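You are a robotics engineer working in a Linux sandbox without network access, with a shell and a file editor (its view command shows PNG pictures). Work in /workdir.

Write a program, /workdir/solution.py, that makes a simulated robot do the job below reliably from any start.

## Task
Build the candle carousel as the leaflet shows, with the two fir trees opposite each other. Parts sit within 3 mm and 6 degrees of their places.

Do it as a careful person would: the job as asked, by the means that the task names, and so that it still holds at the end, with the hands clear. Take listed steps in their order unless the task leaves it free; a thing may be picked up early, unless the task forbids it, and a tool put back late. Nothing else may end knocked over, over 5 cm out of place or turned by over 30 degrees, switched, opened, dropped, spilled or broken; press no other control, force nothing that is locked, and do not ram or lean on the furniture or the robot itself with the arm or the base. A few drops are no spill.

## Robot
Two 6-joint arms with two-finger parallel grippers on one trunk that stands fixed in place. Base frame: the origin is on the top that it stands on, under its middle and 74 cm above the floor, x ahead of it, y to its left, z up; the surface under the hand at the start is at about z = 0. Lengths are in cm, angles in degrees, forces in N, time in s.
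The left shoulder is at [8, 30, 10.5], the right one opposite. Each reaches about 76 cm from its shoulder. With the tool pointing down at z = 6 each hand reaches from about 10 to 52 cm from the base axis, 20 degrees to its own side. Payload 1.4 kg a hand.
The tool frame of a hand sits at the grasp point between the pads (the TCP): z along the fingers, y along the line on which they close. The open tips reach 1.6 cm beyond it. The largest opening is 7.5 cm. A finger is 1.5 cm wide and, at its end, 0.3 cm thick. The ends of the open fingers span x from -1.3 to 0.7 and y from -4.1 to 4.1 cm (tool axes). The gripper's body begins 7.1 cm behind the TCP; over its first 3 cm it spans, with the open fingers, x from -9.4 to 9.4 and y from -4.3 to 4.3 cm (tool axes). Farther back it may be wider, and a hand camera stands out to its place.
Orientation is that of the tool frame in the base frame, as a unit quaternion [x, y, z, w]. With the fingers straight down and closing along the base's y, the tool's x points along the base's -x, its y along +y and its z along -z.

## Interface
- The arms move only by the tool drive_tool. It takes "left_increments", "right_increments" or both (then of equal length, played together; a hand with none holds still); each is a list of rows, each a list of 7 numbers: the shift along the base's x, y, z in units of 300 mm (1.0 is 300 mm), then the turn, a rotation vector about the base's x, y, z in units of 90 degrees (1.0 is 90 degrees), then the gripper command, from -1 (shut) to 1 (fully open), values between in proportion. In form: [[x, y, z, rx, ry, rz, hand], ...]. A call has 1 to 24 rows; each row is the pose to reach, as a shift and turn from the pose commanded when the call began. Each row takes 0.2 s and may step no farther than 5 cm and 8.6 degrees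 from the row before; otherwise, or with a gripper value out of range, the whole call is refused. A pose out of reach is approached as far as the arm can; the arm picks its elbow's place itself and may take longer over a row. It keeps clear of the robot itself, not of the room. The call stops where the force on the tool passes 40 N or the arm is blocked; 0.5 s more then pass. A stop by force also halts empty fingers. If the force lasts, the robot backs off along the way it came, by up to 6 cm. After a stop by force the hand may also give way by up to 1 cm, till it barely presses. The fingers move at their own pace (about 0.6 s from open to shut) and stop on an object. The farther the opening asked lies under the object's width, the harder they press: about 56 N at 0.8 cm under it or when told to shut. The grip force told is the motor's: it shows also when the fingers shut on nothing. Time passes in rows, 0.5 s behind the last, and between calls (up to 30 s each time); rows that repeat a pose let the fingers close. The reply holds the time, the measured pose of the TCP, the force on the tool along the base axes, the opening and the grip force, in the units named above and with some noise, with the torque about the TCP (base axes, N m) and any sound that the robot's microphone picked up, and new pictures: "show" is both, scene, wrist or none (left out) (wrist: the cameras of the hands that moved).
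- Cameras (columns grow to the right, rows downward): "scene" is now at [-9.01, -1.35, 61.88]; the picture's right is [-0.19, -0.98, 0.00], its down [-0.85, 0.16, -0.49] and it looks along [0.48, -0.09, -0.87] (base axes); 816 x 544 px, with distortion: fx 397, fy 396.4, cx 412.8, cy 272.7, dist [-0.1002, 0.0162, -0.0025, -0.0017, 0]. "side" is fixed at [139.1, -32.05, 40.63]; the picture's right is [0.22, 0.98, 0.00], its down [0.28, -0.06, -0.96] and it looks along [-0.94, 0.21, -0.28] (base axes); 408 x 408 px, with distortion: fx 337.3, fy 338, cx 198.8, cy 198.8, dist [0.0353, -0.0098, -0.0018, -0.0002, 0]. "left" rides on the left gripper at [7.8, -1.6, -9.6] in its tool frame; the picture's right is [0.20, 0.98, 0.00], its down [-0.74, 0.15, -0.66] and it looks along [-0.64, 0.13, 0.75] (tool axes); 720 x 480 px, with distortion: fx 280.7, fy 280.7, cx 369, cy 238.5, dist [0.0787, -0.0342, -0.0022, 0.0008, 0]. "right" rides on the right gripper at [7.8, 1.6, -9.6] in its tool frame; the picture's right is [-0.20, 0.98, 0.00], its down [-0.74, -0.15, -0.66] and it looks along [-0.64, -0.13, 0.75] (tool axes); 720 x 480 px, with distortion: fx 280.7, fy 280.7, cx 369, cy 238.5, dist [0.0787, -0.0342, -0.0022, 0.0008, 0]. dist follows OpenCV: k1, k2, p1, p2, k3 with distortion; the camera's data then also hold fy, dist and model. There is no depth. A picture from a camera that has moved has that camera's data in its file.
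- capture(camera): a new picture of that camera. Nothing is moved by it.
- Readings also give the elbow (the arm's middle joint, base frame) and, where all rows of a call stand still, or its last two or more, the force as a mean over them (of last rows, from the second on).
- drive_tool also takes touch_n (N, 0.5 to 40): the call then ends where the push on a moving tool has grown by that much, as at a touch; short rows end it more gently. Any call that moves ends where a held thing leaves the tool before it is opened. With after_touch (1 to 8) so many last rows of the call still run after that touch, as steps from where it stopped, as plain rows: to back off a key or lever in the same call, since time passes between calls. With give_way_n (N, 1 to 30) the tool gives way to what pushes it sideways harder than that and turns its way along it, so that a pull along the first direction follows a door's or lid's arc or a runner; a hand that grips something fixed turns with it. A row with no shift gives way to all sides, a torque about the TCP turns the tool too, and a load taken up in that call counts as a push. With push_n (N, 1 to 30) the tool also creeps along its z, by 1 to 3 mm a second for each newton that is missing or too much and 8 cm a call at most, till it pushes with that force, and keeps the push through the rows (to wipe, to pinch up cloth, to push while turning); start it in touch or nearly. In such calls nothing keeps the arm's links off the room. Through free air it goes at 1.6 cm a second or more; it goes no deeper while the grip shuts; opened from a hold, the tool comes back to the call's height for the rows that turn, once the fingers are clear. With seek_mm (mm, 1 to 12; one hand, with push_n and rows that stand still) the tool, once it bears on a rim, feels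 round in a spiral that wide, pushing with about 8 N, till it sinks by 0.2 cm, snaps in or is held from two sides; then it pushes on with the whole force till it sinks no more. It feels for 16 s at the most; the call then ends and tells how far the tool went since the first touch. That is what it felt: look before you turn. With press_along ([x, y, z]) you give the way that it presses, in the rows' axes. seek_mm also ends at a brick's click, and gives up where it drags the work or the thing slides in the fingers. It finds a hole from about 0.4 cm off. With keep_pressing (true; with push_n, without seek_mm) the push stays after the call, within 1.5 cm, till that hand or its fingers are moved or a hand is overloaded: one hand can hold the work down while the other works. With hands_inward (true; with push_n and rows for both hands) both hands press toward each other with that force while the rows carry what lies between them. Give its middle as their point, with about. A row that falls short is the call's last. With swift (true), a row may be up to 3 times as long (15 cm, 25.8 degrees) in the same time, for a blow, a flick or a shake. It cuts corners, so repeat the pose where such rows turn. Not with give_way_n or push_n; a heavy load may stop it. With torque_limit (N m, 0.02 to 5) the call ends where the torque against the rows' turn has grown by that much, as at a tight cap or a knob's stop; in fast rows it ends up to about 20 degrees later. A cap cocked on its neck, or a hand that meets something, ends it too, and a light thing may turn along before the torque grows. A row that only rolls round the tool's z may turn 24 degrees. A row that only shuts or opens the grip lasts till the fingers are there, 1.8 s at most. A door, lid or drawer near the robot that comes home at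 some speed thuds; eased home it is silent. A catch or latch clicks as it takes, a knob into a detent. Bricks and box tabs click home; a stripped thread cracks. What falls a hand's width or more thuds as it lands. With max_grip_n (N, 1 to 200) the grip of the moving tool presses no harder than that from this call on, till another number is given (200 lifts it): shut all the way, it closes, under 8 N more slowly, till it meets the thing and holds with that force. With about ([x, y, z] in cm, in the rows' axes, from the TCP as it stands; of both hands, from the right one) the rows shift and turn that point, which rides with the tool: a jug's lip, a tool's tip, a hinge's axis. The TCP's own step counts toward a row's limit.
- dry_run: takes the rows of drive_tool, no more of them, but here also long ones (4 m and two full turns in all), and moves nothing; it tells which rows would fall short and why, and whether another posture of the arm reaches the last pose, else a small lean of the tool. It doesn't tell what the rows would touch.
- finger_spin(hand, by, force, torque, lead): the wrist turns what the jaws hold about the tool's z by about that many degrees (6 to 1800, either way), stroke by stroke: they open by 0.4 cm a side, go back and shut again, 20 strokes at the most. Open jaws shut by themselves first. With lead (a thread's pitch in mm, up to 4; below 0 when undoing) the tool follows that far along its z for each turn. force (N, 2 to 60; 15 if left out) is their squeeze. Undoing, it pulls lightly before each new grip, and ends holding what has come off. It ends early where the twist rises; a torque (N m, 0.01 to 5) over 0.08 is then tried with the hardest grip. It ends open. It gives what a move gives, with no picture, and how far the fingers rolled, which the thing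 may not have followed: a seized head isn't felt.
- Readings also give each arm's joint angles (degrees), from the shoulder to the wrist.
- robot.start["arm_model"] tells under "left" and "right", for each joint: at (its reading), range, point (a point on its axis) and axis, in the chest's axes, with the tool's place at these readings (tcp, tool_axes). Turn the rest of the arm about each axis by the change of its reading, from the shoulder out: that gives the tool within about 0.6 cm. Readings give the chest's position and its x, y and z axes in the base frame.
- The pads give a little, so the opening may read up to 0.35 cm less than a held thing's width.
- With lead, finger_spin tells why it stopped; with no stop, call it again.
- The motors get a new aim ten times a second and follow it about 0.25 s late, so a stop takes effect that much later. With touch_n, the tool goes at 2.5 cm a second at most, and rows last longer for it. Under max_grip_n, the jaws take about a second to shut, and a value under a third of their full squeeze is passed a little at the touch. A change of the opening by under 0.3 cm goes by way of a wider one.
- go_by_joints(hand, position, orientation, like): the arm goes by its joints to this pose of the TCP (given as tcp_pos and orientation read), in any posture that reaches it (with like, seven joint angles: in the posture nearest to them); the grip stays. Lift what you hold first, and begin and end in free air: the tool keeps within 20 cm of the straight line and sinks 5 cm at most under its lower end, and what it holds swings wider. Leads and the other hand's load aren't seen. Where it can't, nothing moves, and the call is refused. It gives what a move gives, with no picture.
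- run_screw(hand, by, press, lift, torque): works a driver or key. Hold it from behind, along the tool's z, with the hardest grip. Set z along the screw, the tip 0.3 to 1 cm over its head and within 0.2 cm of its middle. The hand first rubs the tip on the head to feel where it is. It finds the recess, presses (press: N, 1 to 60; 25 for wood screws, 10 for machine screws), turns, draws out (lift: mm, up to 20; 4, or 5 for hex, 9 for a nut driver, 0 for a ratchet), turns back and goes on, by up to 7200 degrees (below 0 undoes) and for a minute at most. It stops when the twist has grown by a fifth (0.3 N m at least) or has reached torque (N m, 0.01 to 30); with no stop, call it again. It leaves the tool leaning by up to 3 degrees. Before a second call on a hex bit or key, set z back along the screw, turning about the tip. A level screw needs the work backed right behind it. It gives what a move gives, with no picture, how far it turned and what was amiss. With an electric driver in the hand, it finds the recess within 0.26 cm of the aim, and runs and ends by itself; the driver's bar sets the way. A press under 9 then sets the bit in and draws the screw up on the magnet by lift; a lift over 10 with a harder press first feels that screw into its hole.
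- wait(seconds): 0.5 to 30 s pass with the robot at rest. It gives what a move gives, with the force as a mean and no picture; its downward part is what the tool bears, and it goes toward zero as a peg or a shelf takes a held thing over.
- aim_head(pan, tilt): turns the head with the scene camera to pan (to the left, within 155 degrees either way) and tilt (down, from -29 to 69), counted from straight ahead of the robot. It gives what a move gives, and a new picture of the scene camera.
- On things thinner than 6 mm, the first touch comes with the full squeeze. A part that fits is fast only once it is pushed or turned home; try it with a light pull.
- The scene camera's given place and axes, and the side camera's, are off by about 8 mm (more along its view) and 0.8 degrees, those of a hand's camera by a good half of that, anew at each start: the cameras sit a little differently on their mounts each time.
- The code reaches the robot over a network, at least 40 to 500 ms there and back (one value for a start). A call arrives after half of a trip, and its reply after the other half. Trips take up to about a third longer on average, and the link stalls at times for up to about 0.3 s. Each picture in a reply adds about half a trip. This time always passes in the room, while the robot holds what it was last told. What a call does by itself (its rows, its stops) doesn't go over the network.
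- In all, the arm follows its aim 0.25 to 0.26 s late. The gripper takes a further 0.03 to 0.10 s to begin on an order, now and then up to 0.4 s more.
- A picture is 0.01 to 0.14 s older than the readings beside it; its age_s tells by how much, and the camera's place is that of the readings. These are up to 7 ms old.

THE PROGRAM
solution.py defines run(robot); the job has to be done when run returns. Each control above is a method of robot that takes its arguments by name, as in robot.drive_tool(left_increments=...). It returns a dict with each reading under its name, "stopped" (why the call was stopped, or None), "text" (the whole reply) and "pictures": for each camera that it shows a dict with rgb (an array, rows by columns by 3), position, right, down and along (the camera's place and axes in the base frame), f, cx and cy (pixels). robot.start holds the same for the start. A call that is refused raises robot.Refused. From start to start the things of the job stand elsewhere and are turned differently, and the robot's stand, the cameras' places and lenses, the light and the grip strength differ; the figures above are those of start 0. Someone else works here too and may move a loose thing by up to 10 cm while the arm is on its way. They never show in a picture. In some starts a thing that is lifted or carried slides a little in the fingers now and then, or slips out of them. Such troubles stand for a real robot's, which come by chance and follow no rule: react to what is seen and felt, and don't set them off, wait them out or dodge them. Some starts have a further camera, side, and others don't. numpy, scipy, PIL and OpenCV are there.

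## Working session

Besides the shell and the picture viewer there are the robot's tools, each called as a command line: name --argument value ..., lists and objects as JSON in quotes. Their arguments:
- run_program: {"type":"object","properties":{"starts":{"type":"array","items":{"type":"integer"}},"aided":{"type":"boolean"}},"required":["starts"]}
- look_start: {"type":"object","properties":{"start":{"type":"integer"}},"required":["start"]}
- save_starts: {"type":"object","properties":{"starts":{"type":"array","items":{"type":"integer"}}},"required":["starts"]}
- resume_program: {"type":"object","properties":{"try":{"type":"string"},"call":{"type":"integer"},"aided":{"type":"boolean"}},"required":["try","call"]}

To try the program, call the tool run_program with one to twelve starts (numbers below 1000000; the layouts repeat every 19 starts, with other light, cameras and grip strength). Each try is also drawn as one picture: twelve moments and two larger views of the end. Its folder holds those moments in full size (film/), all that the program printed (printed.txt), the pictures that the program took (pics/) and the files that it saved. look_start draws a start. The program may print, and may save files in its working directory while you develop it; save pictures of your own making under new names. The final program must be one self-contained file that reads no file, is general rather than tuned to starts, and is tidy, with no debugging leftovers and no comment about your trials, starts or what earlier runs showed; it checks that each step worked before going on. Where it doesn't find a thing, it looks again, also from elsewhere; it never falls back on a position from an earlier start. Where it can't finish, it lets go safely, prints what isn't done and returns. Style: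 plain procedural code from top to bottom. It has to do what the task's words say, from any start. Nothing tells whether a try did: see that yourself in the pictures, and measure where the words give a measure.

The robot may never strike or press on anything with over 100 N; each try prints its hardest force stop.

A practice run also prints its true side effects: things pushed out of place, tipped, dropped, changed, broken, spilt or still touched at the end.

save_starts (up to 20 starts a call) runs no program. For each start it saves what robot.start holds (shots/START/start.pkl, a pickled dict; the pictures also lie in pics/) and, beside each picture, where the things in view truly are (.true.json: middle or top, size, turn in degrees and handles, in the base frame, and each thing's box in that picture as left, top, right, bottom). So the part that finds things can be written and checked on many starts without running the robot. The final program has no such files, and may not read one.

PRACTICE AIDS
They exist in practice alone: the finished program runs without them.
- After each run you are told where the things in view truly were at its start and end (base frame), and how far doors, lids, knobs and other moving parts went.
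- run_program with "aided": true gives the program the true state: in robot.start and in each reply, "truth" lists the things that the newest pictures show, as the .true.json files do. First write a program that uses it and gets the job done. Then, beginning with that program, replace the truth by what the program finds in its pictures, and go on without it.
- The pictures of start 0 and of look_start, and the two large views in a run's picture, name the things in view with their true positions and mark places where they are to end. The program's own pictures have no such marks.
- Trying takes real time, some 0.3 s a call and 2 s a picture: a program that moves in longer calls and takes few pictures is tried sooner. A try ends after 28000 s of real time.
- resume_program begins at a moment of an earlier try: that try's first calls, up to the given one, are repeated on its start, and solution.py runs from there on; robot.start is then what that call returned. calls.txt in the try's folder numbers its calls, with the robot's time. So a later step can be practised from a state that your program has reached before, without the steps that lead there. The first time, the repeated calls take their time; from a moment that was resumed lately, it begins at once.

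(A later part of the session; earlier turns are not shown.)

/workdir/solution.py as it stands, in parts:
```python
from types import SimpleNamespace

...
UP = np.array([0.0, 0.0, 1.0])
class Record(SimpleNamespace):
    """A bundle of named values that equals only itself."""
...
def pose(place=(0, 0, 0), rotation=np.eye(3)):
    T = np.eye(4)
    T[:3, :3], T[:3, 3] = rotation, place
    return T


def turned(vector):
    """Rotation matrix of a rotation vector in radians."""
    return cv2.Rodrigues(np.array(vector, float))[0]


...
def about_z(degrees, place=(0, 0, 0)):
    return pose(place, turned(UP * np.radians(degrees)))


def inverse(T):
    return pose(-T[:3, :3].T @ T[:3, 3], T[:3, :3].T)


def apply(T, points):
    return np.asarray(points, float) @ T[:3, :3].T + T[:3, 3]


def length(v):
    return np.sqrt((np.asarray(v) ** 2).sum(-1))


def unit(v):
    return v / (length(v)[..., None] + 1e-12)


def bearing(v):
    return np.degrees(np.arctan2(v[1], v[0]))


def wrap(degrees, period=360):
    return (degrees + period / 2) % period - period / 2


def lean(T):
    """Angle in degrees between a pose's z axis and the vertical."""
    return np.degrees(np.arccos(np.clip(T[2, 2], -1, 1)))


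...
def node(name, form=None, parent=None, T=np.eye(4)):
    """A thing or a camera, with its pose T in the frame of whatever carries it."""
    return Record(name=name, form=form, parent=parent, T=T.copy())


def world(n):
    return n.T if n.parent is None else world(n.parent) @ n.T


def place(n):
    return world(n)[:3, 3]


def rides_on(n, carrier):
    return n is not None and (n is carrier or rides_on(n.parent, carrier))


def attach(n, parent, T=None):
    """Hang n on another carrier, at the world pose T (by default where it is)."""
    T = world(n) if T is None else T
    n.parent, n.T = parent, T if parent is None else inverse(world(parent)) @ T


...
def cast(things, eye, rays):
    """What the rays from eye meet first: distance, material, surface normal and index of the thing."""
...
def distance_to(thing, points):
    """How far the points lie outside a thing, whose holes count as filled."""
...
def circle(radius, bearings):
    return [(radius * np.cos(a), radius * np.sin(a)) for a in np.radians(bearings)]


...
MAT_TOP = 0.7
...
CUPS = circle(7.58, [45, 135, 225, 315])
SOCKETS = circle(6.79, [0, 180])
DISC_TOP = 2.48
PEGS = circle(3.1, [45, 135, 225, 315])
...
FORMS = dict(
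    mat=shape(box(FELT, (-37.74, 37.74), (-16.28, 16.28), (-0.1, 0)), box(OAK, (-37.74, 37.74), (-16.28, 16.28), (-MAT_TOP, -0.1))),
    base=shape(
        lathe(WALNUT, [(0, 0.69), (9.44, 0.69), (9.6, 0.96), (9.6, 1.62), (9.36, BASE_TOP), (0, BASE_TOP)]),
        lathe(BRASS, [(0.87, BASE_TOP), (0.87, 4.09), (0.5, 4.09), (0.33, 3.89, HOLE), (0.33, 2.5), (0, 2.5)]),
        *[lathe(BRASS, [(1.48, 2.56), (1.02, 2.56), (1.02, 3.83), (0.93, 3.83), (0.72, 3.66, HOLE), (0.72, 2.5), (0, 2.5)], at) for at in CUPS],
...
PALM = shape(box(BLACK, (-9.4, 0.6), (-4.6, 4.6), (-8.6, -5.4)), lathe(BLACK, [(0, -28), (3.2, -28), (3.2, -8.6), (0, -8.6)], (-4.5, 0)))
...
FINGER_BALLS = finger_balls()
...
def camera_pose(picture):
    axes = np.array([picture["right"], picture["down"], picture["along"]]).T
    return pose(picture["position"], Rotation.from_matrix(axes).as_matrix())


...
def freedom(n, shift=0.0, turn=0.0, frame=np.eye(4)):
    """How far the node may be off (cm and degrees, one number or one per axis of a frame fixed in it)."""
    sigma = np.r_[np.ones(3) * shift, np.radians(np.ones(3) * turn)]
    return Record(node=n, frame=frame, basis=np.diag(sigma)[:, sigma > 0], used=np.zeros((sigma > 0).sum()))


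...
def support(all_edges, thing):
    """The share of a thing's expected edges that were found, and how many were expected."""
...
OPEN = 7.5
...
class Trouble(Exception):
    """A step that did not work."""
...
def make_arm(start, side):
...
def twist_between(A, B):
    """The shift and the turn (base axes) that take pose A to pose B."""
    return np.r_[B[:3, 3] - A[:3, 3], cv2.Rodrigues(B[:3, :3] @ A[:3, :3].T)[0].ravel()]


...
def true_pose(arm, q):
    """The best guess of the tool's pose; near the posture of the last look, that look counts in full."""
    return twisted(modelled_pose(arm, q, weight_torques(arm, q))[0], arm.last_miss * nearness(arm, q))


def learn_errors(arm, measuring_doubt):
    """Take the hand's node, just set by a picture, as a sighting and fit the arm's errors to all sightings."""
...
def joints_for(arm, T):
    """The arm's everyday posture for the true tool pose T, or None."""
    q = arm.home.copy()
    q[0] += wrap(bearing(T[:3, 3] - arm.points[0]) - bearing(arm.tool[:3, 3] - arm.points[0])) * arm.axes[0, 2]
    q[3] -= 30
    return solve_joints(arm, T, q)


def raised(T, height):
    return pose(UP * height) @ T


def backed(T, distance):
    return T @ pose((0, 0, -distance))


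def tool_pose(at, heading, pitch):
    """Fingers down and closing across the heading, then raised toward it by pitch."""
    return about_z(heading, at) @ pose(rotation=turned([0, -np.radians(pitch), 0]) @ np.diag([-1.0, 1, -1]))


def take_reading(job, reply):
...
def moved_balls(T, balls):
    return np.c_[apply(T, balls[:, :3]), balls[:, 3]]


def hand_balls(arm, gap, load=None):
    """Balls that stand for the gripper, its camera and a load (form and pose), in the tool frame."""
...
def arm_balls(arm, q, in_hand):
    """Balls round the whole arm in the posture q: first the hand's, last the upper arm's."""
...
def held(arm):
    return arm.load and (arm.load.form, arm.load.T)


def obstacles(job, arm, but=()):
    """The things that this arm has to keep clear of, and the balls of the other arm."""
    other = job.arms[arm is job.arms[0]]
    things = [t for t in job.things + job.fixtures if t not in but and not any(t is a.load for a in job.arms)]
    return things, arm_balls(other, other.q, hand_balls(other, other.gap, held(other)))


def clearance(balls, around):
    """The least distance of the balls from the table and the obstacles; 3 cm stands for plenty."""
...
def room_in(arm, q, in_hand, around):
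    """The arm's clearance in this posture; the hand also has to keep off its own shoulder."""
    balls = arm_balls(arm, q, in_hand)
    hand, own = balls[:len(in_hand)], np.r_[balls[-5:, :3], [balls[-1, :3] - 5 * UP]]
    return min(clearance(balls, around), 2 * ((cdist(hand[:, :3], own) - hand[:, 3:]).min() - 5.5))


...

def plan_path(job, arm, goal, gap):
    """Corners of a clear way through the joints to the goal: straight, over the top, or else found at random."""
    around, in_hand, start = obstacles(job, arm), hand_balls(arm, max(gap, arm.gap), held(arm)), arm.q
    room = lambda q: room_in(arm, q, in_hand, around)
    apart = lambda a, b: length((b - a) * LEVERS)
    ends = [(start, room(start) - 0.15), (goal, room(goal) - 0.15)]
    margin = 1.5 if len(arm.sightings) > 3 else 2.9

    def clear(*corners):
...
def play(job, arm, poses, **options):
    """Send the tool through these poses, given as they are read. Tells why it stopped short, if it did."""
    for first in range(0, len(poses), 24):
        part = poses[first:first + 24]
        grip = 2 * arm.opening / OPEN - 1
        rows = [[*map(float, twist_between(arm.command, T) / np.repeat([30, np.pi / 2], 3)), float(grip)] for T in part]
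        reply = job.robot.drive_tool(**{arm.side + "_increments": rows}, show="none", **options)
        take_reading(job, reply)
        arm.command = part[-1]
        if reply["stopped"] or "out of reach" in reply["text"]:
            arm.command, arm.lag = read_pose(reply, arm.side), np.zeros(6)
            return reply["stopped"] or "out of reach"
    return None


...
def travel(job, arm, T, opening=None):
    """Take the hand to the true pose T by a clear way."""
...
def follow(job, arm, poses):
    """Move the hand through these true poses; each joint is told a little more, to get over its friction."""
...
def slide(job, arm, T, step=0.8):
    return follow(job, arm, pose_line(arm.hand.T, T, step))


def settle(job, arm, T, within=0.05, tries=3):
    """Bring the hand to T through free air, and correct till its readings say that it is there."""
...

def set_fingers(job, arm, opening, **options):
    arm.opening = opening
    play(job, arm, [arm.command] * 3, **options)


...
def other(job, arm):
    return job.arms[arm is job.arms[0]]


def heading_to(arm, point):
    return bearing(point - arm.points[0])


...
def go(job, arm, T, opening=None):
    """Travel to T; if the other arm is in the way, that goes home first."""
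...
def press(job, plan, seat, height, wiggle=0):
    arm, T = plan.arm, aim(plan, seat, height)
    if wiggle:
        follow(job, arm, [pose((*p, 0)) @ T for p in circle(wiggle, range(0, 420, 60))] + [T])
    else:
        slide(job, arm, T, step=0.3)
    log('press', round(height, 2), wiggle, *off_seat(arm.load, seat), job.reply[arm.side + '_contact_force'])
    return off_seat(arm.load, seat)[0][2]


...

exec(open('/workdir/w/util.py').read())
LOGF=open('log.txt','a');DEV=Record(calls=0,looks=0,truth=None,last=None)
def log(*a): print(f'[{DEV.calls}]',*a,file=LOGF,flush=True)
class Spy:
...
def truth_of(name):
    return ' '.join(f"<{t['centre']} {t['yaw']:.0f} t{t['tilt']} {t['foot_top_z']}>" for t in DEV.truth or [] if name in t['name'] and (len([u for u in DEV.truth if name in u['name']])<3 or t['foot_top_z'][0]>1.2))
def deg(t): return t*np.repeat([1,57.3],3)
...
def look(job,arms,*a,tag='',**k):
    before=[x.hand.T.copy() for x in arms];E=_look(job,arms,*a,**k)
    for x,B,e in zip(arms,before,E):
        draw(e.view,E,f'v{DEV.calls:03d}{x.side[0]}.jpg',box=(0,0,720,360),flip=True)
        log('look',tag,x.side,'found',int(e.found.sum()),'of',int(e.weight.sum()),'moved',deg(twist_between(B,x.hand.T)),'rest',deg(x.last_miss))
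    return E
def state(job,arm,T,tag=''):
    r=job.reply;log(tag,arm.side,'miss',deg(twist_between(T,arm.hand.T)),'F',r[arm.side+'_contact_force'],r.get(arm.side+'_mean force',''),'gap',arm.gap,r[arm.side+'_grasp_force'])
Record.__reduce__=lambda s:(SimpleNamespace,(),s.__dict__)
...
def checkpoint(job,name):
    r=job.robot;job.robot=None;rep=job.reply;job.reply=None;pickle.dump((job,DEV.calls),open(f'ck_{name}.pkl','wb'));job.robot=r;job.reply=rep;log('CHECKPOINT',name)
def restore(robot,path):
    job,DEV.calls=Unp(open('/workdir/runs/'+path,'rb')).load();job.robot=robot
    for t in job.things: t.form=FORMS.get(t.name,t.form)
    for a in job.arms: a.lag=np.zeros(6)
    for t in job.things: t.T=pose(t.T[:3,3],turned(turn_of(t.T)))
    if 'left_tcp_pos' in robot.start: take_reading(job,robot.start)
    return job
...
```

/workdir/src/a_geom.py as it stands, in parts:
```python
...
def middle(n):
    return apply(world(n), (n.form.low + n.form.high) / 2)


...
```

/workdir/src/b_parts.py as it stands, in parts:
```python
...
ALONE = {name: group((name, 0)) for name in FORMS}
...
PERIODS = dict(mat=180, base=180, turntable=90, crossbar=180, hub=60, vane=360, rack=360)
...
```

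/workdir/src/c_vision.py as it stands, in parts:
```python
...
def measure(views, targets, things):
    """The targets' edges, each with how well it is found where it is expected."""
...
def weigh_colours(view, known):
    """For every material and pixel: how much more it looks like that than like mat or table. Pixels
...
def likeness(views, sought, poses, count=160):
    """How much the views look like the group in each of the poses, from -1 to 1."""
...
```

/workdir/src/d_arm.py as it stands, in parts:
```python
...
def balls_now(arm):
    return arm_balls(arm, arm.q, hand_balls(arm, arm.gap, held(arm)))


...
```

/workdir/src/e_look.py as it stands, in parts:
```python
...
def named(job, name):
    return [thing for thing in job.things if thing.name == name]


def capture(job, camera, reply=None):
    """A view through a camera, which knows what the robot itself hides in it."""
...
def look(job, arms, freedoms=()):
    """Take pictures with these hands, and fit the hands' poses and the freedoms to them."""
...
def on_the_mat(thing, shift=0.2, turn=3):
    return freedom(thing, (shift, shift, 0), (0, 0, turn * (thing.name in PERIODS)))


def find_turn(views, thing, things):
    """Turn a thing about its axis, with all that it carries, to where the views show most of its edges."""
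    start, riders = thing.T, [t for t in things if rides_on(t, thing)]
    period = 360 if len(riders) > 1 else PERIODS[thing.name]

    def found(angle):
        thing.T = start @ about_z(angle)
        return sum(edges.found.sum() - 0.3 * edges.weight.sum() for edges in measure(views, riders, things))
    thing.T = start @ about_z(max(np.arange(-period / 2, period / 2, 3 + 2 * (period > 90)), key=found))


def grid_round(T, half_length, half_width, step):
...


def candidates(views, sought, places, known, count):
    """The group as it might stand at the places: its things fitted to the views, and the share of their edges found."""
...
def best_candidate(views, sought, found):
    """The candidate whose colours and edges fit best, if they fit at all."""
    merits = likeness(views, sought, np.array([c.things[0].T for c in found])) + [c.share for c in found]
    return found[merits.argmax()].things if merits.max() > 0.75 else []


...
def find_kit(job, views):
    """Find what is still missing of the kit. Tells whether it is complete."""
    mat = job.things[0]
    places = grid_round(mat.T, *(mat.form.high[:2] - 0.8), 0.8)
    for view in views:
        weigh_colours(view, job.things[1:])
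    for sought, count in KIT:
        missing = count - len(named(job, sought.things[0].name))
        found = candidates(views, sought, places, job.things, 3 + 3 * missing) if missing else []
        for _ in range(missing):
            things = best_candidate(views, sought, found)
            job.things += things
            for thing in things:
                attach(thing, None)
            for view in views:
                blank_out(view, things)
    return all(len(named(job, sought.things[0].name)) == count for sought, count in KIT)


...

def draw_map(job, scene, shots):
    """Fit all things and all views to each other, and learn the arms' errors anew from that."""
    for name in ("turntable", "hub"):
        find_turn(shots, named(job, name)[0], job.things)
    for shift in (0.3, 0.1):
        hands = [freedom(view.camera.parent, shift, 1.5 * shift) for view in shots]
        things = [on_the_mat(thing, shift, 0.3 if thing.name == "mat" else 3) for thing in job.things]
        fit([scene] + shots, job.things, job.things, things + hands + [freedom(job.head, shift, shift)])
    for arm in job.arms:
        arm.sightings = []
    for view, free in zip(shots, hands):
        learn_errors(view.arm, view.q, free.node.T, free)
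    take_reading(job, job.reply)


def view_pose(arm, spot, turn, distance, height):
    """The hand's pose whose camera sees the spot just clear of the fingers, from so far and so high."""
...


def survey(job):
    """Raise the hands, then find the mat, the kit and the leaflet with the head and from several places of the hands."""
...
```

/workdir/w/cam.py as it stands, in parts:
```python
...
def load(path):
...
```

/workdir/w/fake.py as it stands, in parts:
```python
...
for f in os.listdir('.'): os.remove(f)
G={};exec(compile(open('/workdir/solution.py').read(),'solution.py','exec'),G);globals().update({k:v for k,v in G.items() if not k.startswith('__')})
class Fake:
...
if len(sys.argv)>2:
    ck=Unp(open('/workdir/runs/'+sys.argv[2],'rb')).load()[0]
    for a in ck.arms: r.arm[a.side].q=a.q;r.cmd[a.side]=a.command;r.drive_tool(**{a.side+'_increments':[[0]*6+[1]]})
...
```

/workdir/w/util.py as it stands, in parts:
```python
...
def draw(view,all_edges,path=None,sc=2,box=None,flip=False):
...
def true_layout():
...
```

```bash
cd /workdir; python3 - <<'E'
p='src/e_look.py';s=open(p).read()
s=s.replace('''    period = 360 if len(riders) > 1 else PERIODS[thing.name]
''','''    steps = (90 if len(riders) > 1 else PERIODS[thing.name]) // 6
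''').replace('''    thing.T = start @ about_z(max(np.arange(-period / 2, period / 2, 3 + 2 * (period > 90)), key=found))
''','''    angle = max(3 * np.arange(-steps, steps + 1), key=lambda angle: found(angle) - 0.02 * abs(angle))
    thing.T = start @ about_z(angle)
    return angle
''')
s=s.replace('''    merits = likeness(views, sought, np.array([c.things[0].T for c in found])) + [c.share for c in found]
''','''    if not found:
        return []
    merits = likeness(views, sought, np.array([c.things[0].T for c in found])) + [c.share for c in found]
''')
s=s.replace('''                attach(thing, None)
''','''                attach(thing, None)
                found = [c for c in found if length(middle(c.things[-1]) - middle(thing)) > 1.5]
''')
s+='''

# ---------------------------------------------------------------- things that have been moved

def find_again(job, thing, views, reach):
    """Seek a thing within reach of where it was. Tells whether it was found."""
    known, sought = [t for t in job.things if not rides_on(t, thing)], ALONE[thing.name]
    for view in views:
        weigh_colours(view, known[1:])
    places = grid_round(pose((*place(thing)[:2], MAT_TOP)), reach, reach, 0.6)
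    found = best_candidate(views, sought, candidates(views, sought, places[distance_to(known[0], places) < 3], known, 6))
    if found:
        period = PERIODS.get(thing.name, 360)
        turn = bearing(world(thing)[:, 0]) - bearing(found[0].T[:, 0])
        attach(thing, None, found[0].T @ about_z(turn - wrap(turn, period) * (thing.name in ("base", "crossbar", "vane"))))
    return bool(found)


def is_missing(all_edges, thing):
    share, expected = support(all_edges, thing)
    return expected > 10 and share < 0.25


def go_to_rest(job):
    for arm in job.arms:
        if length(place(arm.hand) - arm.rest[:3, 3]) > 2:
            travel(job, arm, arm.rest)


def seek(job, thing, views):
    """Find a thing that is not where it was; if these views don't show it, look again with the arms out of the way."""
    if find_again(job, thing, views, 12):
        return
    go_to_rest(job)
    if not find_again(job, thing, [capture(job, job.head)], 25):
        raise Trouble(f"the {thing.name} is not to be seen")


def check_places(job):
    """See with the head whether all that stands loose is still where it was. Tells whether something has moved."""
    loose = [t for t in job.things if t.parent is None and (t.name in GRIPS or t.name == "base")]
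    view, before = capture(job, job.head), [place(thing) for thing in loose]
    edges = measure([view], loose, job.things)
    for thing in loose:
        if is_missing(edges, thing):
            seek(job, thing, [view])
    return any(length(place(thing) - at) > 0.6 for thing, at in zip(loose, before))
'''
open(p,'w').write(s)
E
cat > src/f_plan.py <<'E'


# ---------------------------------------------------------------- planning a grip and a view

# The point of the pads that is put on a part's grip point.
PAD = np.array([0.2, 0, 0.9])


def grip(height, width, pitches, force=25, lift=2.0, spread=0.8):
    """How high a part is gripped, its width there, the hand's pitches, and how far it is lifted to come free."""
    return Record(height=height, width=width, pitches=pitches, force=force, lift=lift, opening=width + 2 * spread)


GRIPS = dict(
    turntable=grip(7.5, 1.5, (55, 60), force=35, lift=3.0),
    tree=grip(1.45, 2.44, (48, 44, 52), spread=0.6),
    snowman=grip(1.45, 2.38, (48, 44, 52), spread=0.6),
    toadstool=grip(1.45, 2.5, (48, 44, 52), spread=0.6),
    candle=grip(4.0, 1.4, (35, 25, 45, 52)),
    pillar=grip(7.5, 1.5, (35, 45, 25, 55)),
    crossbar=grip(1.0, 2.4, (45, 50), force=35, spread=0.7),
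    hub=grip(3.55, 1.58, (35, 45, 52), force=35),
    vane=grip(1.95, 1.16, (40, 44, 48, 52, 35), force=45, spread=0.6, lift=1.5),
)
NOT_ROUND = ("crossbar", "vane")
# A vane far away is gripped farther along its stem, and the fingers swing it about its peg: (cm, degrees).
VANE_HOLDS = [(1.0, 0), (1.0, 12), (1.0, 24), (1.5, 24), (1.5, 35), (2.1, 35), (2.1, 45), (2.8, 35), (2.8, 45)]
# The height and the width at which the turntable and the hub are gripped to be turned.
TURN_GRIPS = dict(turntable=(8.4, 1.5), hub=(4.45, 1.58))
PLENTY = 1.6


def grip_pose(point, heading, pitch):
    return tool_pose(point, heading, pitch) @ pose(-PAD)


def drawn_back(T):
    return raised(backed(T, 2.5), 1.5)


def seat_pose(seat):
    return pose(apply(world(seat.carrier), seat.T[:3, 3]), world(seat.square_to)[:3, :3] @ seat.T[:3, :3])


def headings(arm, name, T):
    """The headings from which the arm might grip a part that is at T, the most natural first."""
    straight = heading_to(arm, T[:3, 3])
    if name in NOT_ROUND:
        return [straight + wrap(bearing(T[:, 0]) + 180 - straight, PERIODS[name])]
    return straight + np.array([0, 12, -12, 24, -24, 36, -36, 48, -48, 60, -60])


def room_at(arm, poses, in_hand, around):
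    """The arm's least clearance in these tool poses, where the fingers need less; far below zero if one is out of reach."""
    least, fingers = 3.0, 2 * len(FINGER_BALLS)
    for T in poses:
        q = joints_for(arm, T)
        if q is None:
            return -9.0
        least = min(least, 2.5 * clearance(moved_balls(T, in_hand[:fingers]), around), room_in(arm, q, in_hand[fingers:], around),
                    np.abs(q[:, None] - arm.limits).min() / 10)
    return least


def without_other_arm(job, arm, but=None):
    return obstacles(job, arm, but)[0], np.array([[0, 0, -99.0, 0]])


def best_of(options):
    """Of (room, choice) pairs in order of preference: the first with plenty of room, or else about the roomiest."""
    best = (-99, None)
    for rank, (room, choice) in enumerate(options):
        best = max(best, (min(room, PLENTY) - 0.02 * rank, choice), key=lambda option: option[0])
        if room >= PLENTY:
            break
    return best


def grasp(plan, swung=False):
    """The hand's pose for taking the part where it now stands, or once the fingers have swung it."""
    W = world(plan.part)
    heading = headings(plan.arm, plan.part.name, W)[0] + plan.turn
    return grip_pose(apply(W @ about_z(plan.swing * swung), plan.at), heading, plan.pitch)


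def ways_to_take(job, arm, part, pitch):
    """Plans for taking the part with this arm and pitch, each with the room that it has."""
    how, around = GRIPS[part.name], without_other_arm(job, arm, part)
    options = np.array(headings(arm, part.name, world(part)))
    holds = [(0, 0, turn) for turn in options - options[0]]
    if part.name == "vane":
        side = np.sign(heading_to(arm, place(part)) - options[0])
        holds = [(along, side * swing, side * swing) for along, swing in VANE_HOLDS]
    for along, swing, turn in holds:
        plan = Record(arm=arm, part=part, pitch=pitch, at=np.array([along, 0, how.height]), swing=swing, turn=turn,
                      opening=how.opening + 0.06 * abs(swing))
        poses = [grasp(plan), drawn_back(grasp(plan)), grasp(plan, True), raised(grasp(plan, True), how.lift)]
        yield room_at(arm, poses, hand_balls(arm, plan.opening), around), plan


def ways_to_set(job, plan, seat):
    """Headings for setting the part at its seat, each with the room that it has."""
    arm, S = plan.arm, seat_pose(seat)
    in_hand, around = hand_balls(arm, GRIPS[plan.part.name].opening), without_other_arm(job, arm, plan.part)
    for heading in headings(arm, plan.part.name, S):
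        G = grip_pose(apply(S, plan.at), heading, plan.pitch)
        yield room_at(arm, [G, drawn_back(G), raised(G, (seat.first or seat).top + 1.3)], in_hand, around), heading


def plan_carry(job, part, seat=None):
    """Choose arm, pitch and headings for taking the part and, if a seat is given, for setting it there.
    Plans that have failed count less."""
    plans = []
    for arm in sorted(job.arms, key=lambda arm: length(place(part) - arm.points[0])):
        for pitch in GRIPS[part.name].pitches:
            take_room, plan = best_of(ways_to_take(job, arm, part, pitch))
            set_room, plan.put = best_of(ways_to_set(job, plan, seat)) if seat and take_room > 0 else (take_room, None)
            plan.room = min(take_room, set_room)
            plan.merit = plan.room + 0.2 * (take_room + set_room) - 0.02 * len(plans) - 0.4 * job.failed.count((part, arm, pitch))
            plans.append(plan)
    return max(plans, key=lambda plan: plan.merit)


def watch(job, arm, spot, poses):
    """Bring this hand's camera where it sees the spot from the side while the other hand is in those poses."""
    worker, things = other(job, arm), obstacles(job, arm)[0]
    busy = hand_balls(worker, worker.gap + 1.5, held(worker))
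    postures = [q for q in [worker.q] + [joints_for(worker, T) for T in poses] if q is not None]
    around = things, np.vstack([arm_balls(worker, q, busy) for q in postures])
    ghost = node("ghost", PALM, None, poses[0])
    hiding = things + [ghost] + [node("ghost", finger.form, ghost, finger.T) for finger in worker.fingers]
    first_sight = unit((spot - apply(poses[0], worker.camera.T[:3, 3])) * [1, 1, 0])

    def merit(T):
        C = T @ arm.camera.T
        sight, local = spot - C[:3, 3], apply(inverse(C), spot)
        aside = unit(np.cross(sight, UP))
        rays = sight + np.array([aside * a + UP * b - unit(sight) * 1.5 for a in (-1, 0, 1) for b in (-0.6, 0.2, 1)])
        own = [node("own", finger.form, None, T @ pose((0, sign * OPEN / 2, 0))) for finger, sign in zip(arm.fingers, (1, -1))]
        seen = np.mean(cast(hiding + own, C[:3, 3], unit(rays))[0] > length(rays) - 0.3)
        framed = abs(local[0]) < 0.6 * local[2] and -0.6 * local[2] < local[1] < 0.1 * local[2]
        return framed * (2 * seen + abs(aside @ first_sight)) - length(sight) / 30 + 0.15 * (T is arm.hand.T)

    options = [view_pose(arm, spot, turn, distance, height)
               for turn in (0, 15, -15, 30, -30, 45, -45) for distance in (17, 21, 26, 32) for height in (2, 5, 9)]
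    for T in sorted([arm.hand.T] + options, key=merit, reverse=True) + [arm.rest]:
        if room_at(arm, [T], hand_balls(arm, OPEN), around) > 1.8:
            if T is not arm.hand.T or arm.opening < OPEN:
                travel(job, arm, T, OPEN)
            return
    raise Trouble(f"no place for the {arm.side} hand to watch from")


def make_way(job, arm, poses):
    """Send the other arm to rest if it is in the way of these poses."""
    idle = other(job, arm)
    if room_at(arm, poses, hand_balls(arm, OPEN), ([], balls_now(idle))) < min(1.5, room_at(arm, poses, hand_balls(arm, OPEN), ([], without_other_arm(job, arm)[1]))):
        travel(job, idle, idle.rest)
E
cat > src/g_work.py <<'E'


# ---------------------------------------------------------------- taking a part

def in_the_hand(arm, shift, turn):
    """A held part slides along the pads and turns about the line between them more than otherwise."""
    return freedom(arm.load, (shift, shift / 4, shift), (turn / 3, turn, turn / 3), inverse(arm.load.T))


def play_of(thing, turn=3):
    """How a thing may have moved, with those under it: the base slides, the turntable and the hub turn and lean."""
    if thing.name == "mat":
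        return []
    if thing.name == "base":
        return [on_the_mat(thing, 0.05, 0.2)]
    if thing.parent is None:
        return [on_the_mat(thing, 0.25)]
    if thing.name in TURN_GRIPS:
        return play_of(thing.parent) + [freedom(thing, 0.02, (0.5, 0.5, turn), pose((0, 0, 1)))]
    return play_of(thing.parent) + [freedom(thing, (0.1, 0.1, 0.3), 2)]


def look_at(job, arms, thing, more=()):
    """Look at a thing that may have turned about its axis by any angle."""
    edges = look(job, arms, play_of(thing) + list(more))
    if thing.name in TURN_GRIPS and abs(find_turn([e.view for e in edges], thing, job.things)) > 0:
        edges = look(job, arms, play_of(thing) + list(more))
    return edges


def come_near(job, plan):
    """Bring the hand over the part and see that it is still there. Tells whether the plan still holds."""
    arm, part, near = plan.arm, plan.part, drawn_back(grasp(plan))
    make_way(job, arm, [grasp(plan), near])
    stand_offs = [raised(backed(near, back), up) for back, up in ((3, 5), (0, 7), (6, 3), (0, 4), (3, 1), (0, 0))]
    in_hand, around = hand_balls(arm, plan.opening), obstacles(job, arm)
    travel(job, arm, best_of((room_at(arm, [T], in_hand, around), T) for T in stand_offs)[1], plan.opening)
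    if check_places(job):
        return False
    for closer in (True, False):
        edges = look_at(job, [arm], part)
        if is_missing(edges, part):
            seek(job, part, [edges[0].view])
            return False
        if closer:
            travel(job, arm, drawn_back(grasp(plan)))
    return True


def take(job, plan):
    """From just before it, grip the part and lift it free."""
    arm, part, how = plan.arm, plan.part, GRIPS[plan.part.name]
    for within in (0.12, 0.08, 0.08):
        settle(job, arm, grasp(plan), within, tries=2)
        look(job, [arm], play_of(part))
        miss = twist_between(arm.hand.T, grasp(plan))[:3] @ arm.hand.T[:3, :3]
        if abs(miss[1]) < 0.14 and length(miss) < 0.22:
            break
    if plan.swing:
        settle(job, arm, grasp(plan, True), 0.1, tries=2)
    set_fingers(job, arm, 0, max_grip_n=how.force)
    if abs(arm.gap + 0.1 - how.width) > 0.45:
        raise Trouble(f"the fingers did not close on the {part.name}")
    W, lift = world(part) @ about_z(plan.swing), how.lift + 0.4
    plan.origin = seat_on(part.name, job.things[0], (0, 0, 0), lift - 1)
    plan.origin.T, plan.heading = inverse(job.things[0].T) @ W, bearing(arm.hand.T[:, 1]) - 90
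    attach(part, arm.hand, W)
    part.T[1, 3] -= apply(part.T, plan.at)[1]
    arm.load = part
    slide(job, arm, raised(arm.hand.T, lift))
    look_at_load(job, arm, [arm], [])


def look_at_load(job, arm, arms, freedoms):
    """Find how the part lies in the fingers, also if it has slid a long way."""
    for shift, turn in ((0.25, 3), (0.8, 12)):
        if arm.gap < GRIPS[arm.load.name].width / 3:
            raise Trouble(f"the {arm.load.name} has slipped out")
        edges = look(job, arms, freedoms + [in_the_hand(arm, shift, turn)])
        if support(edges, arm.load)[0] > 0.4:
            break
    return edges


# ---------------------------------------------------------------- setting a part in

def seat_on(name, carrier, at, depth, turn=0.0, square_to=None, first=None):
    """A place for a part's origin on its carrier, and how far it slides in to get there. A part may
    have to be threaded on to another seat first."""
    return Record(name=name, carrier=carrier, T=about_z(turn, at), top=depth, square_to=square_to or carrier, first=first, part=None)


def aim(plan, seat, height):
    """The hand's pose that holds its part this high over the seat."""
    S, hand = seat_pose(seat) @ pose((0, 0, height)), inverse(plan.part.T)
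    turn = plan.put + 90 - bearing(S[:, 0]) - bearing(hand[:, 1])
    if plan.part.name in NOT_ROUND:
        turn -= wrap(turn, PERIODS[plan.part.name])
    return S @ about_z(turn) @ hand


def off_seat(part, seat):
    """How far a part is beside its seat and over it (cm), and how much it is turned from it (degrees)."""
    M = inverse(seat_pose(seat)) @ world(part)
    turn = wrap(bearing(M[:, 0]), PERIODS[part.name]) * (part.name in NOT_ROUND) if part.name in PERIODS else 0
    return Record(beside=length(M[:2, 3]), over=M[2, 3], angle=np.hypot(lean(M), turn))


def line_up(job, plan, seat):
    """Look and correct till the part hangs just over its seat."""
    for _ in range(5):
        off = off_seat(plan.part, seat)
        if off.beside < 0.1 and off.angle < 1.5 and seat.top < off.over < seat.top + 0.6:
            return
        settle(job, plan.arm, aim(plan, seat, seat.top + 0.3))
        look(job, job.arms, play_of(seat.carrier) + [in_the_hand(plan.arm, 0.12, 1.5)])


def press(job, plan, seat, height, wiggle=0.0):
    """Send the part to this height over its seat, straight or round a small circle. Tells how high it stays."""
    T = aim(plan, seat, height)
    if wiggle:
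        follow(job, plan.arm, [pose((*p, 0)) @ T for p in circle(wiggle, range(0, 420, 60))] + [T])
    else:
        slide(job, plan.arm, T, step=0.3)
    return off_seat(plan.part, seat).over


def press_home(job, plan, seat):
    """Lower the part in short steps, so that it never presses hard, and wiggle it where it sticks."""
    height = min(off_seat(plan.part, seat).over, seat.top + 0.1)
    for _ in range(5):
        target = max(height - 0.65, -0.5)
        reached = press(job, plan, seat, target)
        if reached > max(height - 0.35, 0.12):
            reached = press(job, plan, seat, target, 0.17)
        if reached > height - 0.35 or (reached < 0.12 and target < -0.25):
            return
        height = reached


def insert(job, plan, seat):
    """Bring the part on to its seat, and see that it got there. Tells whether it is at least well in."""
    for attempt in range(7):
        off = off_seat(plan.part, seat)
        if off.over > seat.top - 0.3 or off.beside > 0.35 or attempt % 3 == 2:
            if off.over < seat.top + 0.2:
                slide(job, plan.arm, raised(plan.arm.hand.T, seat.top + 0.4 - off.over))
            line_up(job, plan, seat)
        press_home(job, plan, seat)
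        look(job, job.arms, play_of(seat.carrier) + [in_the_hand(plan.arm, 0.15, 2)])
        off = off_seat(plan.part, seat)
        if off.beside < 0.35 and off.over < (0.18 if attempt < 3 else seat.top - 0.45):
            return True
    return False


def let_go(job, plan, seat):
    """Ease the push, open the fingers and draw the hand back."""
    arm, part = plan.arm, plan.part
    slide(job, arm, raised(arm.hand.T, -0.15))
    set_fingers(job, arm, GRIPS[part.name].opening)
    arm.load = None
    attach(part, None if seat.carrier.name == "mat" else seat.carrier)
    slide(job, arm, drawn_back(arm.hand.T))


def set_in(job, plan, seat):
    """Carry the part to its seat, with the other hand's camera watching, and leave it there."""
    arm, first = plan.arm, seat.first or seat
    for _ in range(3):
        over = aim(plan, first, first.top + 1.3)
        watch(job, other(job, arm), apply(seat_pose(first), (0, 0, first.top)),
              [aim(plan, seat, seat.top), aim(plan, seat, 0), over, drawn_back(aim(plan, seat, 0))])
        travel(job, arm, over)
        if not check_places(job):
            break
    edges = look_at_load(job, arm, job.arms, play_of(first.carrier))
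    if seat.carrier.name in TURN_GRIPS and seat.T[:2, 3].any() and find_turn([e.view for e in edges], seat.carrier, job.things):
        look(job, job.arms, play_of(seat.carrier))
    for stage in [seat.first] * bool(seat.first) + [seat]:
        if not insert(job, plan, stage):
            raise Trouble(f"the {plan.part.name} does not go in")
    let_go(job, plan, seat)


def sits(job, part, seat):
    """Look whether a part is on its seat."""
    edges = look(job, job.arms, play_of(seat.carrier) + [freedom(part, (0.1, 0.1, 0.3), 2)])
    off = off_seat(part, seat)
    return not is_missing(edges, part) and np.hypot(off.beside, off.over) < 0.27 and off.angle < 5.5


def turn_carrier(job, carrier, angle):
    """Grip the turntable or the hub at its axis, swing the hand round with it and let go."""
    height, width = TURN_GRIPS[carrier.name]

    def swing(heading, pitch, count):
        return [grip_pose(apply(world(carrier), (0, 0, height)), heading + a, pitch) for a in np.linspace(0, angle, count)]

    def options():
        for arm in sorted(job.arms, key=lambda arm: length(place(carrier) - arm.points[0])):
            for pitch in (45, 55, 35):
                for shift in (0, 15, -15):
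                    heading = heading_to(arm, place(carrier)) + shift - angle / 2
                    poses = [T for G in swing(heading, pitch, 3) for T in (G, backed(G, 3))]
                    yield room_at(arm, poses, hand_balls(arm, width + 1.3), without_other_arm(job, arm, carrier)), (arm, heading, pitch, poses)

    room, (arm, heading, pitch, poses) = best_of(options())
    if room < 0:
        raise Trouble(f"no room to turn the {carrier.name}")
    watch(job, other(job, arm), apply(world(carrier), (0, 0, DISC_TOP)), poses)
    travel(job, arm, poses[1], width + 1.3)
    look(job, job.arms, play_of(carrier))
    settle(job, arm, swing(heading, pitch, 1)[0], 0.08)
    set_fingers(job, arm, 0, max_grip_n=15)
    if abs(arm.gap + 0.1 - width) > 0.45:
        raise Trouble(f"the fingers did not close on the {carrier.name}")
    follow(job, arm, swing(heading, pitch, 2 + int(abs(angle) / 4))[1:])
    carrier.T = carrier.T @ about_z(angle)
    set_fingers(job, arm, width + 1.3)
    slide(job, arm, backed(arm.hand.T, 3))
    look_at(job, job.arms, carrier)
E
cat > src/h_main.py <<'E'


# ---------------------------------------------------------------- the job

def steps_of(job):
    """The seats of the leaflet's steps, in its order."""
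    base, turntable, hub = (named(job, name)[0] for name in ("base", "turntable", "hub"))
    spindle = seat_on("crossbar", turntable, (0, 0, 15.3), 1.8, square_to=base)
    spindle.top, spindle.T = 0.65, pose((0, 0, 16.45))
    return [
        [seat_on("turntable", base, (0, 0, 2.41), 1.68)],
        [seat_on(name, turntable, (*peg, DISC_TOP), 0.72) for name, peg in zip(("tree", "snowman", "tree", "toadstool"), PEGS)],
        [seat_on("candle", base, (*cup, 2.38), 1.45) for cup in CUPS],
        [seat_on("pillar", base, (*socket, 2.58), 1.2) for socket in SOCKETS],
        [seat_on("crossbar", base, (0, 0, 15.3), 1.2, first=spindle)],
        [seat_on("hub", turntable, (0, 0, 15.57), 1.5)],
        [seat_on("vane", hub, (*circle(2.15, [turn])[0], 1.6), 0.94, turn) for turn in range(0, 360, 60)],
    ]


def waiting_parts(job, name):
    """The parts of this kind that have no seat yet, the nearest to an arm first."""
    parts = [part for part in named(job, name) if not any(seat.part is part for step in job.steps for seat in step)]
    return sorted(parts, key=lambda part: min(length(place(part) - arm.points[0]) for arm in job.arms))


def choose(job, seats):
    """The plan for filling one of these seats next. A seat on the turntable or the hub is turned toward the arm."""
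    carrier = seats[0].carrier
    if carrier.name in TURN_GRIPS and seats[0].T[:2, 3].any():
        arms = {name: plan_carry(job, waiting_parts(job, name)[0]).arm for name in {seat.name for seat in seats}}

        def angle_of(seat):
            return wrap(heading_to(arms[seat.name], place(carrier)) + 180 - bearing(seat_pose(seat)[:3, 3] - place(carrier)))
        seat = min(seats, key=lambda seat: abs(angle_of(seat)))
        for _ in range(3):
            if abs(angle_of(seat)) > 22:
                turn_carrier(job, carrier, np.clip(angle_of(seat), -95, 95))
        return plan_carry(job, waiting_parts(job, seat.name)[0], seat), seat
    hardest = min(seats, key=lambda seat: plan_carry(job, waiting_parts(job, seat.name)[0], seat).merit)
    return best_of((plan.room, plan) for part in waiting_parts(job, hardest.name) for plan in [plan_carry(job, part, hardest)])[1], hardest


def recover(job, plan):
    """After a step that failed: put back what is still held, free the hands, and find what got away."""
    for arm in job.arms:
        part = arm.load
        if part and arm.gap > GRIPS[part.name].width / 3:
            plan.put = plan.heading
            slide(job, arm, raised(arm.hand.T, 2))
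            set_in(job, plan, plan.origin)
        elif arm.opening == 0:
            arm.load = None
            set_fingers(job, arm, min(OPEN, arm.gap + 2))
            slide(job, arm, drawn_back(arm.hand.T))
            if part:
                attach(part, None)
                seek(job, part, [capture(job, job.head)])


def fill_a_seat(job, seats):
    """Fill one of these seats, with several tries."""
    for _ in range(6):
        plan = None
        try:
            plan, seat = choose(job, seats)
            if plan.room < 0.2:
                raise Trouble(f"no room to carry the {plan.part.name}")
            if not come_near(job, plan):
                continue
            take(job, plan)
            set_in(job, plan, seat)
            if sits(job, plan.part, seat):
                seat.part = plan.part
                return
            raise Trouble(f"the {plan.part.name} does not sit right")
        except Trouble as trouble:
            print("Trying again:", trouble)
            job.failed += [(plan.part, plan.arm, plan.pitch)] if plan else []
            recover(job, plan)
    raise Trouble(f"no {seats[0].name} could be set in")


def build(job):
    for step in job.steps:
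        while any(seat.part is None for seat in step):
            fill_a_seat(job, [seat for seat in step if seat.part is None])


def begin(robot):
    job = Record(robot=robot, things=[], fixtures=[node("post", FORMS["post"])], head=node("scene"), steps=[], failed=[],
                 arms=[make_arm(robot.start, side) for side in ("left", "right")])
    take_reading(job, robot.start)
    return job


def run(robot):
    job = begin(robot)
    try:
        survey(job)
        job.steps = steps_of(job)
        build(job)
        go_to_rest(job)
        print("The carousel is built.")
    except Trouble as trouble:
        print("Not finished:", trouble)
E
cat > w/harness.py <<'E'

exec(open('/workdir/w/util.py').read())
LOGF=open('log.txt','a');DEV=Record(calls=0,truth=None,last=None,seen={},job=None,t0=time.time())
def log(*a): print(f'[{DEV.calls}]',*a,file=LOGF,flush=True)
class Spy:
    def __init__(s,r): s._r=r;s.start=r.start;s.Refused=r.Refused
    def __getattr__(s,n):
        f=getattr(s._r,n)
        def g(**k):
            r=f(**k);DEV.calls+=1;DEV.last=r
            if r.get('truth'): DEV.truth=r['truth']
            if r.get('stopped') or 'out of reach' in r['text'] or 'sound' in r['text']: log('STOPPED',n,r.get('stopped'),[l for l in r['text'].split('\n') if not l.startswith(('left_','right_','chest','head','time','left joints','right joints'))])
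            return r
        return g
def truth_of(name):
    return ' '.join(f"<{t['centre']} {t['yaw']:.0f} t{t['tilt']} {t['foot_top_z']}>" for t in DEV.truth or [] if name in t['name'] and (len([u for u in DEV.truth if name in u['name']])<2 or t['foot_top_z'][0]>1.2))
def deg(t): return t*np.repeat([1,57.3],3)
def off(part,seat): o=off_seat(part,seat);return f'b{o.beside:.2f} z{o.over:.2f} a{o.angle:.1f}'
def wrap_fn(name):
    def d(f): g=globals()[name];globals()[name]=lambda *a,**k:f(g,*a,**k)
    return d
@wrap_fn('look')
def _(g,job,arms,freedoms=()):
    before=[x.hand.T.copy() for x in arms];F=[f.node.T.copy() for f in freedoms];E=g(job,arms,freedoms);tag=sys._getframe(2).f_code.co_name
    for x,B,e in zip(arms,before,E):
        draw(e.view,E,f'v{DEV.calls:03d}{x.side[0]}.jpg',box=(0,0,720,400),flip=True)
        log('look',tag,x.side,'found',int(e.found.sum()),'of',int(e.weight.sum()),'moved',deg(twist_between(B,x.hand.T)),'rest',deg(x.last_miss))
    if freedoms: log(' ',tag,*[f"{f.node.name[:5]}{deg(twist_between(T,f.node.T)).round(2)[[0,1,2]]}{np.degrees(length(twist_between(T,f.node.T)[3:])):.1f} s{support(E,f.node)[0]:.2f}/{support(E,f.node)[1]:.0f}" for f,T in list(zip(freedoms,F))[-2:]])
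    return E
@wrap_fn('press')
def _(g,job,plan,seat,h,w=0):
    b=off(plan.part,seat);r=g(job,plan,seat,h,w);log('press',b,'>',round(h,2),'w'*bool(w),'>',off(plan.part,seat),job.reply[plan.arm.side+'_contact_force']);return r
@wrap_fn('choose')
def _(g,job,seats):
    p,s=g(job,seats);log('PLAN',p.part.name,place(p.part)[:2].round(1),p.arm.side,'pitch',p.pitch,'turn',round(p.turn),'at',p.at[0],'put',round(p.put or 0),'room',round(p.room,2),'seat',seat_pose(s)[:2,3].round(1));return p,s
@wrap_fn('set_fingers')
def _(g,job,arm,o,**k):
    g(job,arm,o,**k)
    if o==0: log('shut',arm.side,arm.gap,job.reply[arm.side+'_grasp_force'])
@wrap_fn('sits')
def _(g,job,part,seat):
    r=g(job,part,seat);log('SITS' if r else 'NOT SITTING',part.name,off(part,seat),truth_of(part.name),'t',job.reply['time_s'],'real',round(time.time()-DEV.t0));return r
@wrap_fn('turn_carrier')
def _(g,job,c,a):
    y=bearing(world(c)[:,0]);t=truth_of(c.name);g(job,c,a);log('TURNED',c.name,round(a),round(wrap(bearing(world(c)[:,0])-y)),t,truth_of(c.name))
@wrap_fn('find_again')
def _(g,job,t,views,reach):
    p=place(t);r=g(job,t,views,reach);log('FIND AGAIN',t.name,[v.camera.name for v in views],r,p.round(1),place(t).round(1),truth_of(t.name));return r
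@wrap_fn('measure')
def _(g,views,targets,things):
    E=g(views,targets,things)
    if sys._getframe(2).f_code.co_name=='check_places':
        S=sorted((round(support(E,t)[0],2),round(support(E,t)[1]),t.name) for t in targets if support(E,t)[1]>10);log('check',S[:2])
        if S and S[0][0]<.3: draw(views[0],E,f'v{DEV.calls:03d}s.jpg')
    return E
@wrap_fn('recover')
def _(g,job,plan):
    log('TROUBLE',sys.exc_info()[1]);g(job,plan)
@wrap_fn('fill_a_seat')
def _(g,job,seats):
    DEV.job=job;checkpoint(job);g(job,seats)
@wrap_fn('draw_map')
def _(g,job,scene,shots):
    def err(tag):
        TR=true_layout();G=TR[1].T@about_z(180*(abs(wrap(bearing(job.things[1].T[:3,0])-135))>90))@inverse(job.things[1].T)
        log(tag,job.things[1].T[:2,3],' '.join(f"{t.name[:4]} {min(length(u.T[:2,3]-(G@t.T)[:2,3]) for u in TR if u.name==t.name):.2f}" for t in job.things if 'ring' not in t.name),[(f.T[:2,3],round(bearing(f.T[:,0]))) for f in job.fixtures[1:]])
    err('MAP0');g(job,scene,shots);err('MAP');A=job.things+job.fixtures[1:]
    for k,v in enumerate([scene]+shots): draw(v,measure([v],A,A),f'm{k}.jpg',flip=k>0)
@wrap_fn('plan_path')
def _(g,job,arm,goal,gap):
    try: return g(job,arm,goal,gap)
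    except Trouble:
        around,in_hand=obstacles(job,arm),hand_balls(arm,max(gap,arm.gap),held(arm))
        for q in(arm.q,goal):
            B=arm_balls(arm,q,in_hand);T=true_pose(arm,q)
            log('NOPATH',arm.side,q.round(),T[:3,3],[(t.name,round(c,2)) for t in around[0] for c in[(distance_to(t,B[:,:3])-B[:,3]).min()] if c<2],'other',round(clearance(B,([],around[1])),2))
        raise
Record.__reduce__=lambda s:(SimpleNamespace,(),s.__dict__)
class Unp(pickle.Unpickler):
    def find_class(s,m,n): return Record if n=='SimpleNamespace' else super().find_class(m,n)
def checkpoint(job):
    r=job.robot;job.robot=None;rep=job.reply;job.reply=None;pickle.dump((job,DEV.calls),open(f'ck{DEV.calls}.pkl','wb'));job.robot=r;job.reply=rep;log('CHECKPOINT')
def restore(robot,path):
    job,DEV.calls=Unp(open(path if path[0]=='/' else '/workdir/runs/'+path,'rb')).load();job.robot=robot
    for t in job.things+job.fixtures: t.form=FORMS.get(t.name,t.form)
    for new,old in zip(sum(steps_of(job),[]),sum(job.steps,[])): old.__dict__.update({k:v for k,v in new.__dict__.items() if k!='part'})
    if 'left_tcp_pos' in robot.start: take_reading(job,robot.start)
    else: job.reply=dict(time_s=0)
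    return job
_run=run
def run(robot):
    import traceback
    try: globals().get('run_',_run)(Spy(robot))
    except Exception as e: log('CRASH',traceback.format_exc()[-1800:].replace('\n','\n[%d]'%DEV.calls));print('CRASH',repr(e)[:200])
E
cat > w/x7.py <<'E'
def run_(robot):
    job=begin(robot);survey(job);job.steps=steps_of(job);checkpoint(job);log('real',time.time()-DEV.t0)
E
cat > w/x0.py <<'E'
E
cat > w/xf.py <<'E'
def run_(robot):
    global check_places,is_missing,find_turn,support
    job=begin(robot);job.things=true_layout();job.fixtures.append(node('leaflet',FORMS['leaflet'],None,about_z(39,(47.5,-44.5,0))))
    check_places=lambda job:False;is_missing=lambda *a:False;find_turn=lambda *a:0;support=lambda *a:(1,99)
    job.head.T=camera_pose(robot.start['pictures']['scene'])
    for arm in job.arms:
        arm.rest=tool_pose(place(arm.hand)*[1,1,0]+[0,0,REST_HEIGHT],heading_to(arm,place(arm.hand)),35);slide(job,arm,arm.rest,step=2)
        for k in range(4): learn_errors(arm,arm.q,arm.hand.T,Record(basis=np.eye(6)*.01,doubt=np.eye(6)))
    job.steps=steps_of(job);build(job);go_to_rest(job)
E
export OMP_NUM_THREADS=1; ./mk w/xf.py; cp solution.py /tmp/sol_f.py; sed -i "s#open('/workdir/solution.py')#open(os.environ.get('SOL','/workdir/solution.py'))#" w/fake.py; (SOL=/tmp/sol_f.py timeout 900 python3 w/fake.py 1 > /tmp/fake1.out 2>&1 &); ./mk w/x7.py; sleep 45; cat /tmp/fake1.out; grep -E "PLAN|TROUBLE|CRASH|NOPATH|TURNED|SIT" /tmp/fake_start1/log.txt | cut -c1-200; tail -5 /tmp/fake_start1/log.txt | cut -c1-200
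```

```text
[2] PLAN turntable [23.3 -2.8] right pitch 55 turn 0 at 0.0 put 30 room 1.6 seat [41.  -9.9]
[58] NOT SITTING turntable b0.18 z-1.00 a0.4  t 0.0 real 14
[58] TROUBLE the turntable does not sit right
[58] PLAN turntable [40.8 -9.8] right pitch 60 turn 0 at 0.0 put 30 room 1.6 seat [41.  -9.9]
[114] NOT SITTING turntable b0.19 z-1.21 a0.6  t 0.0 real 27
[114] TROUBLE the turntable does not sit right
[114] PLAN turntable [40.8 -9.9] left pitch 55 turn 0 at 0.0 put -49 room 1.6 seat [41.  -9.9]
[170] NOT SITTING turntable b0.17 z-0.77 a0.2  t 0.0 real 42
[170] TROUBLE the turntable does not sit right
[170] PLAN turntable [41.1 -9.8] left pitch 60 turn 0 at 0.0 put -49 room 1.6 seat [41.  -9.9]
[170] PLAN turntable [41.1 -9.8] left pitch 60 turn 0 at 0.0 put -49 room 1.6 seat [41.  -9.9]
[172] look look_at left found 0 of 593 moved [0. 0. 0. 0. 0. 0.] rest [0. 0. 0. 0. 0. 0.]
[172]   look_at base[0. 0. 0.]0.0 s1.00/99 turnt[0. 0. 0.]0.0 s1.00/99
[174] look look_at left found 0 of 1177 moved [0. 0. 0. 0. 0. 0.] rest [0. 0. 0. 0. 0. 0.]
[174]   look_at base[ 0. -0.  0.]0.0 s1.00/99 turnt[ 0. -0.  0.]0.0 s1.00/99
```

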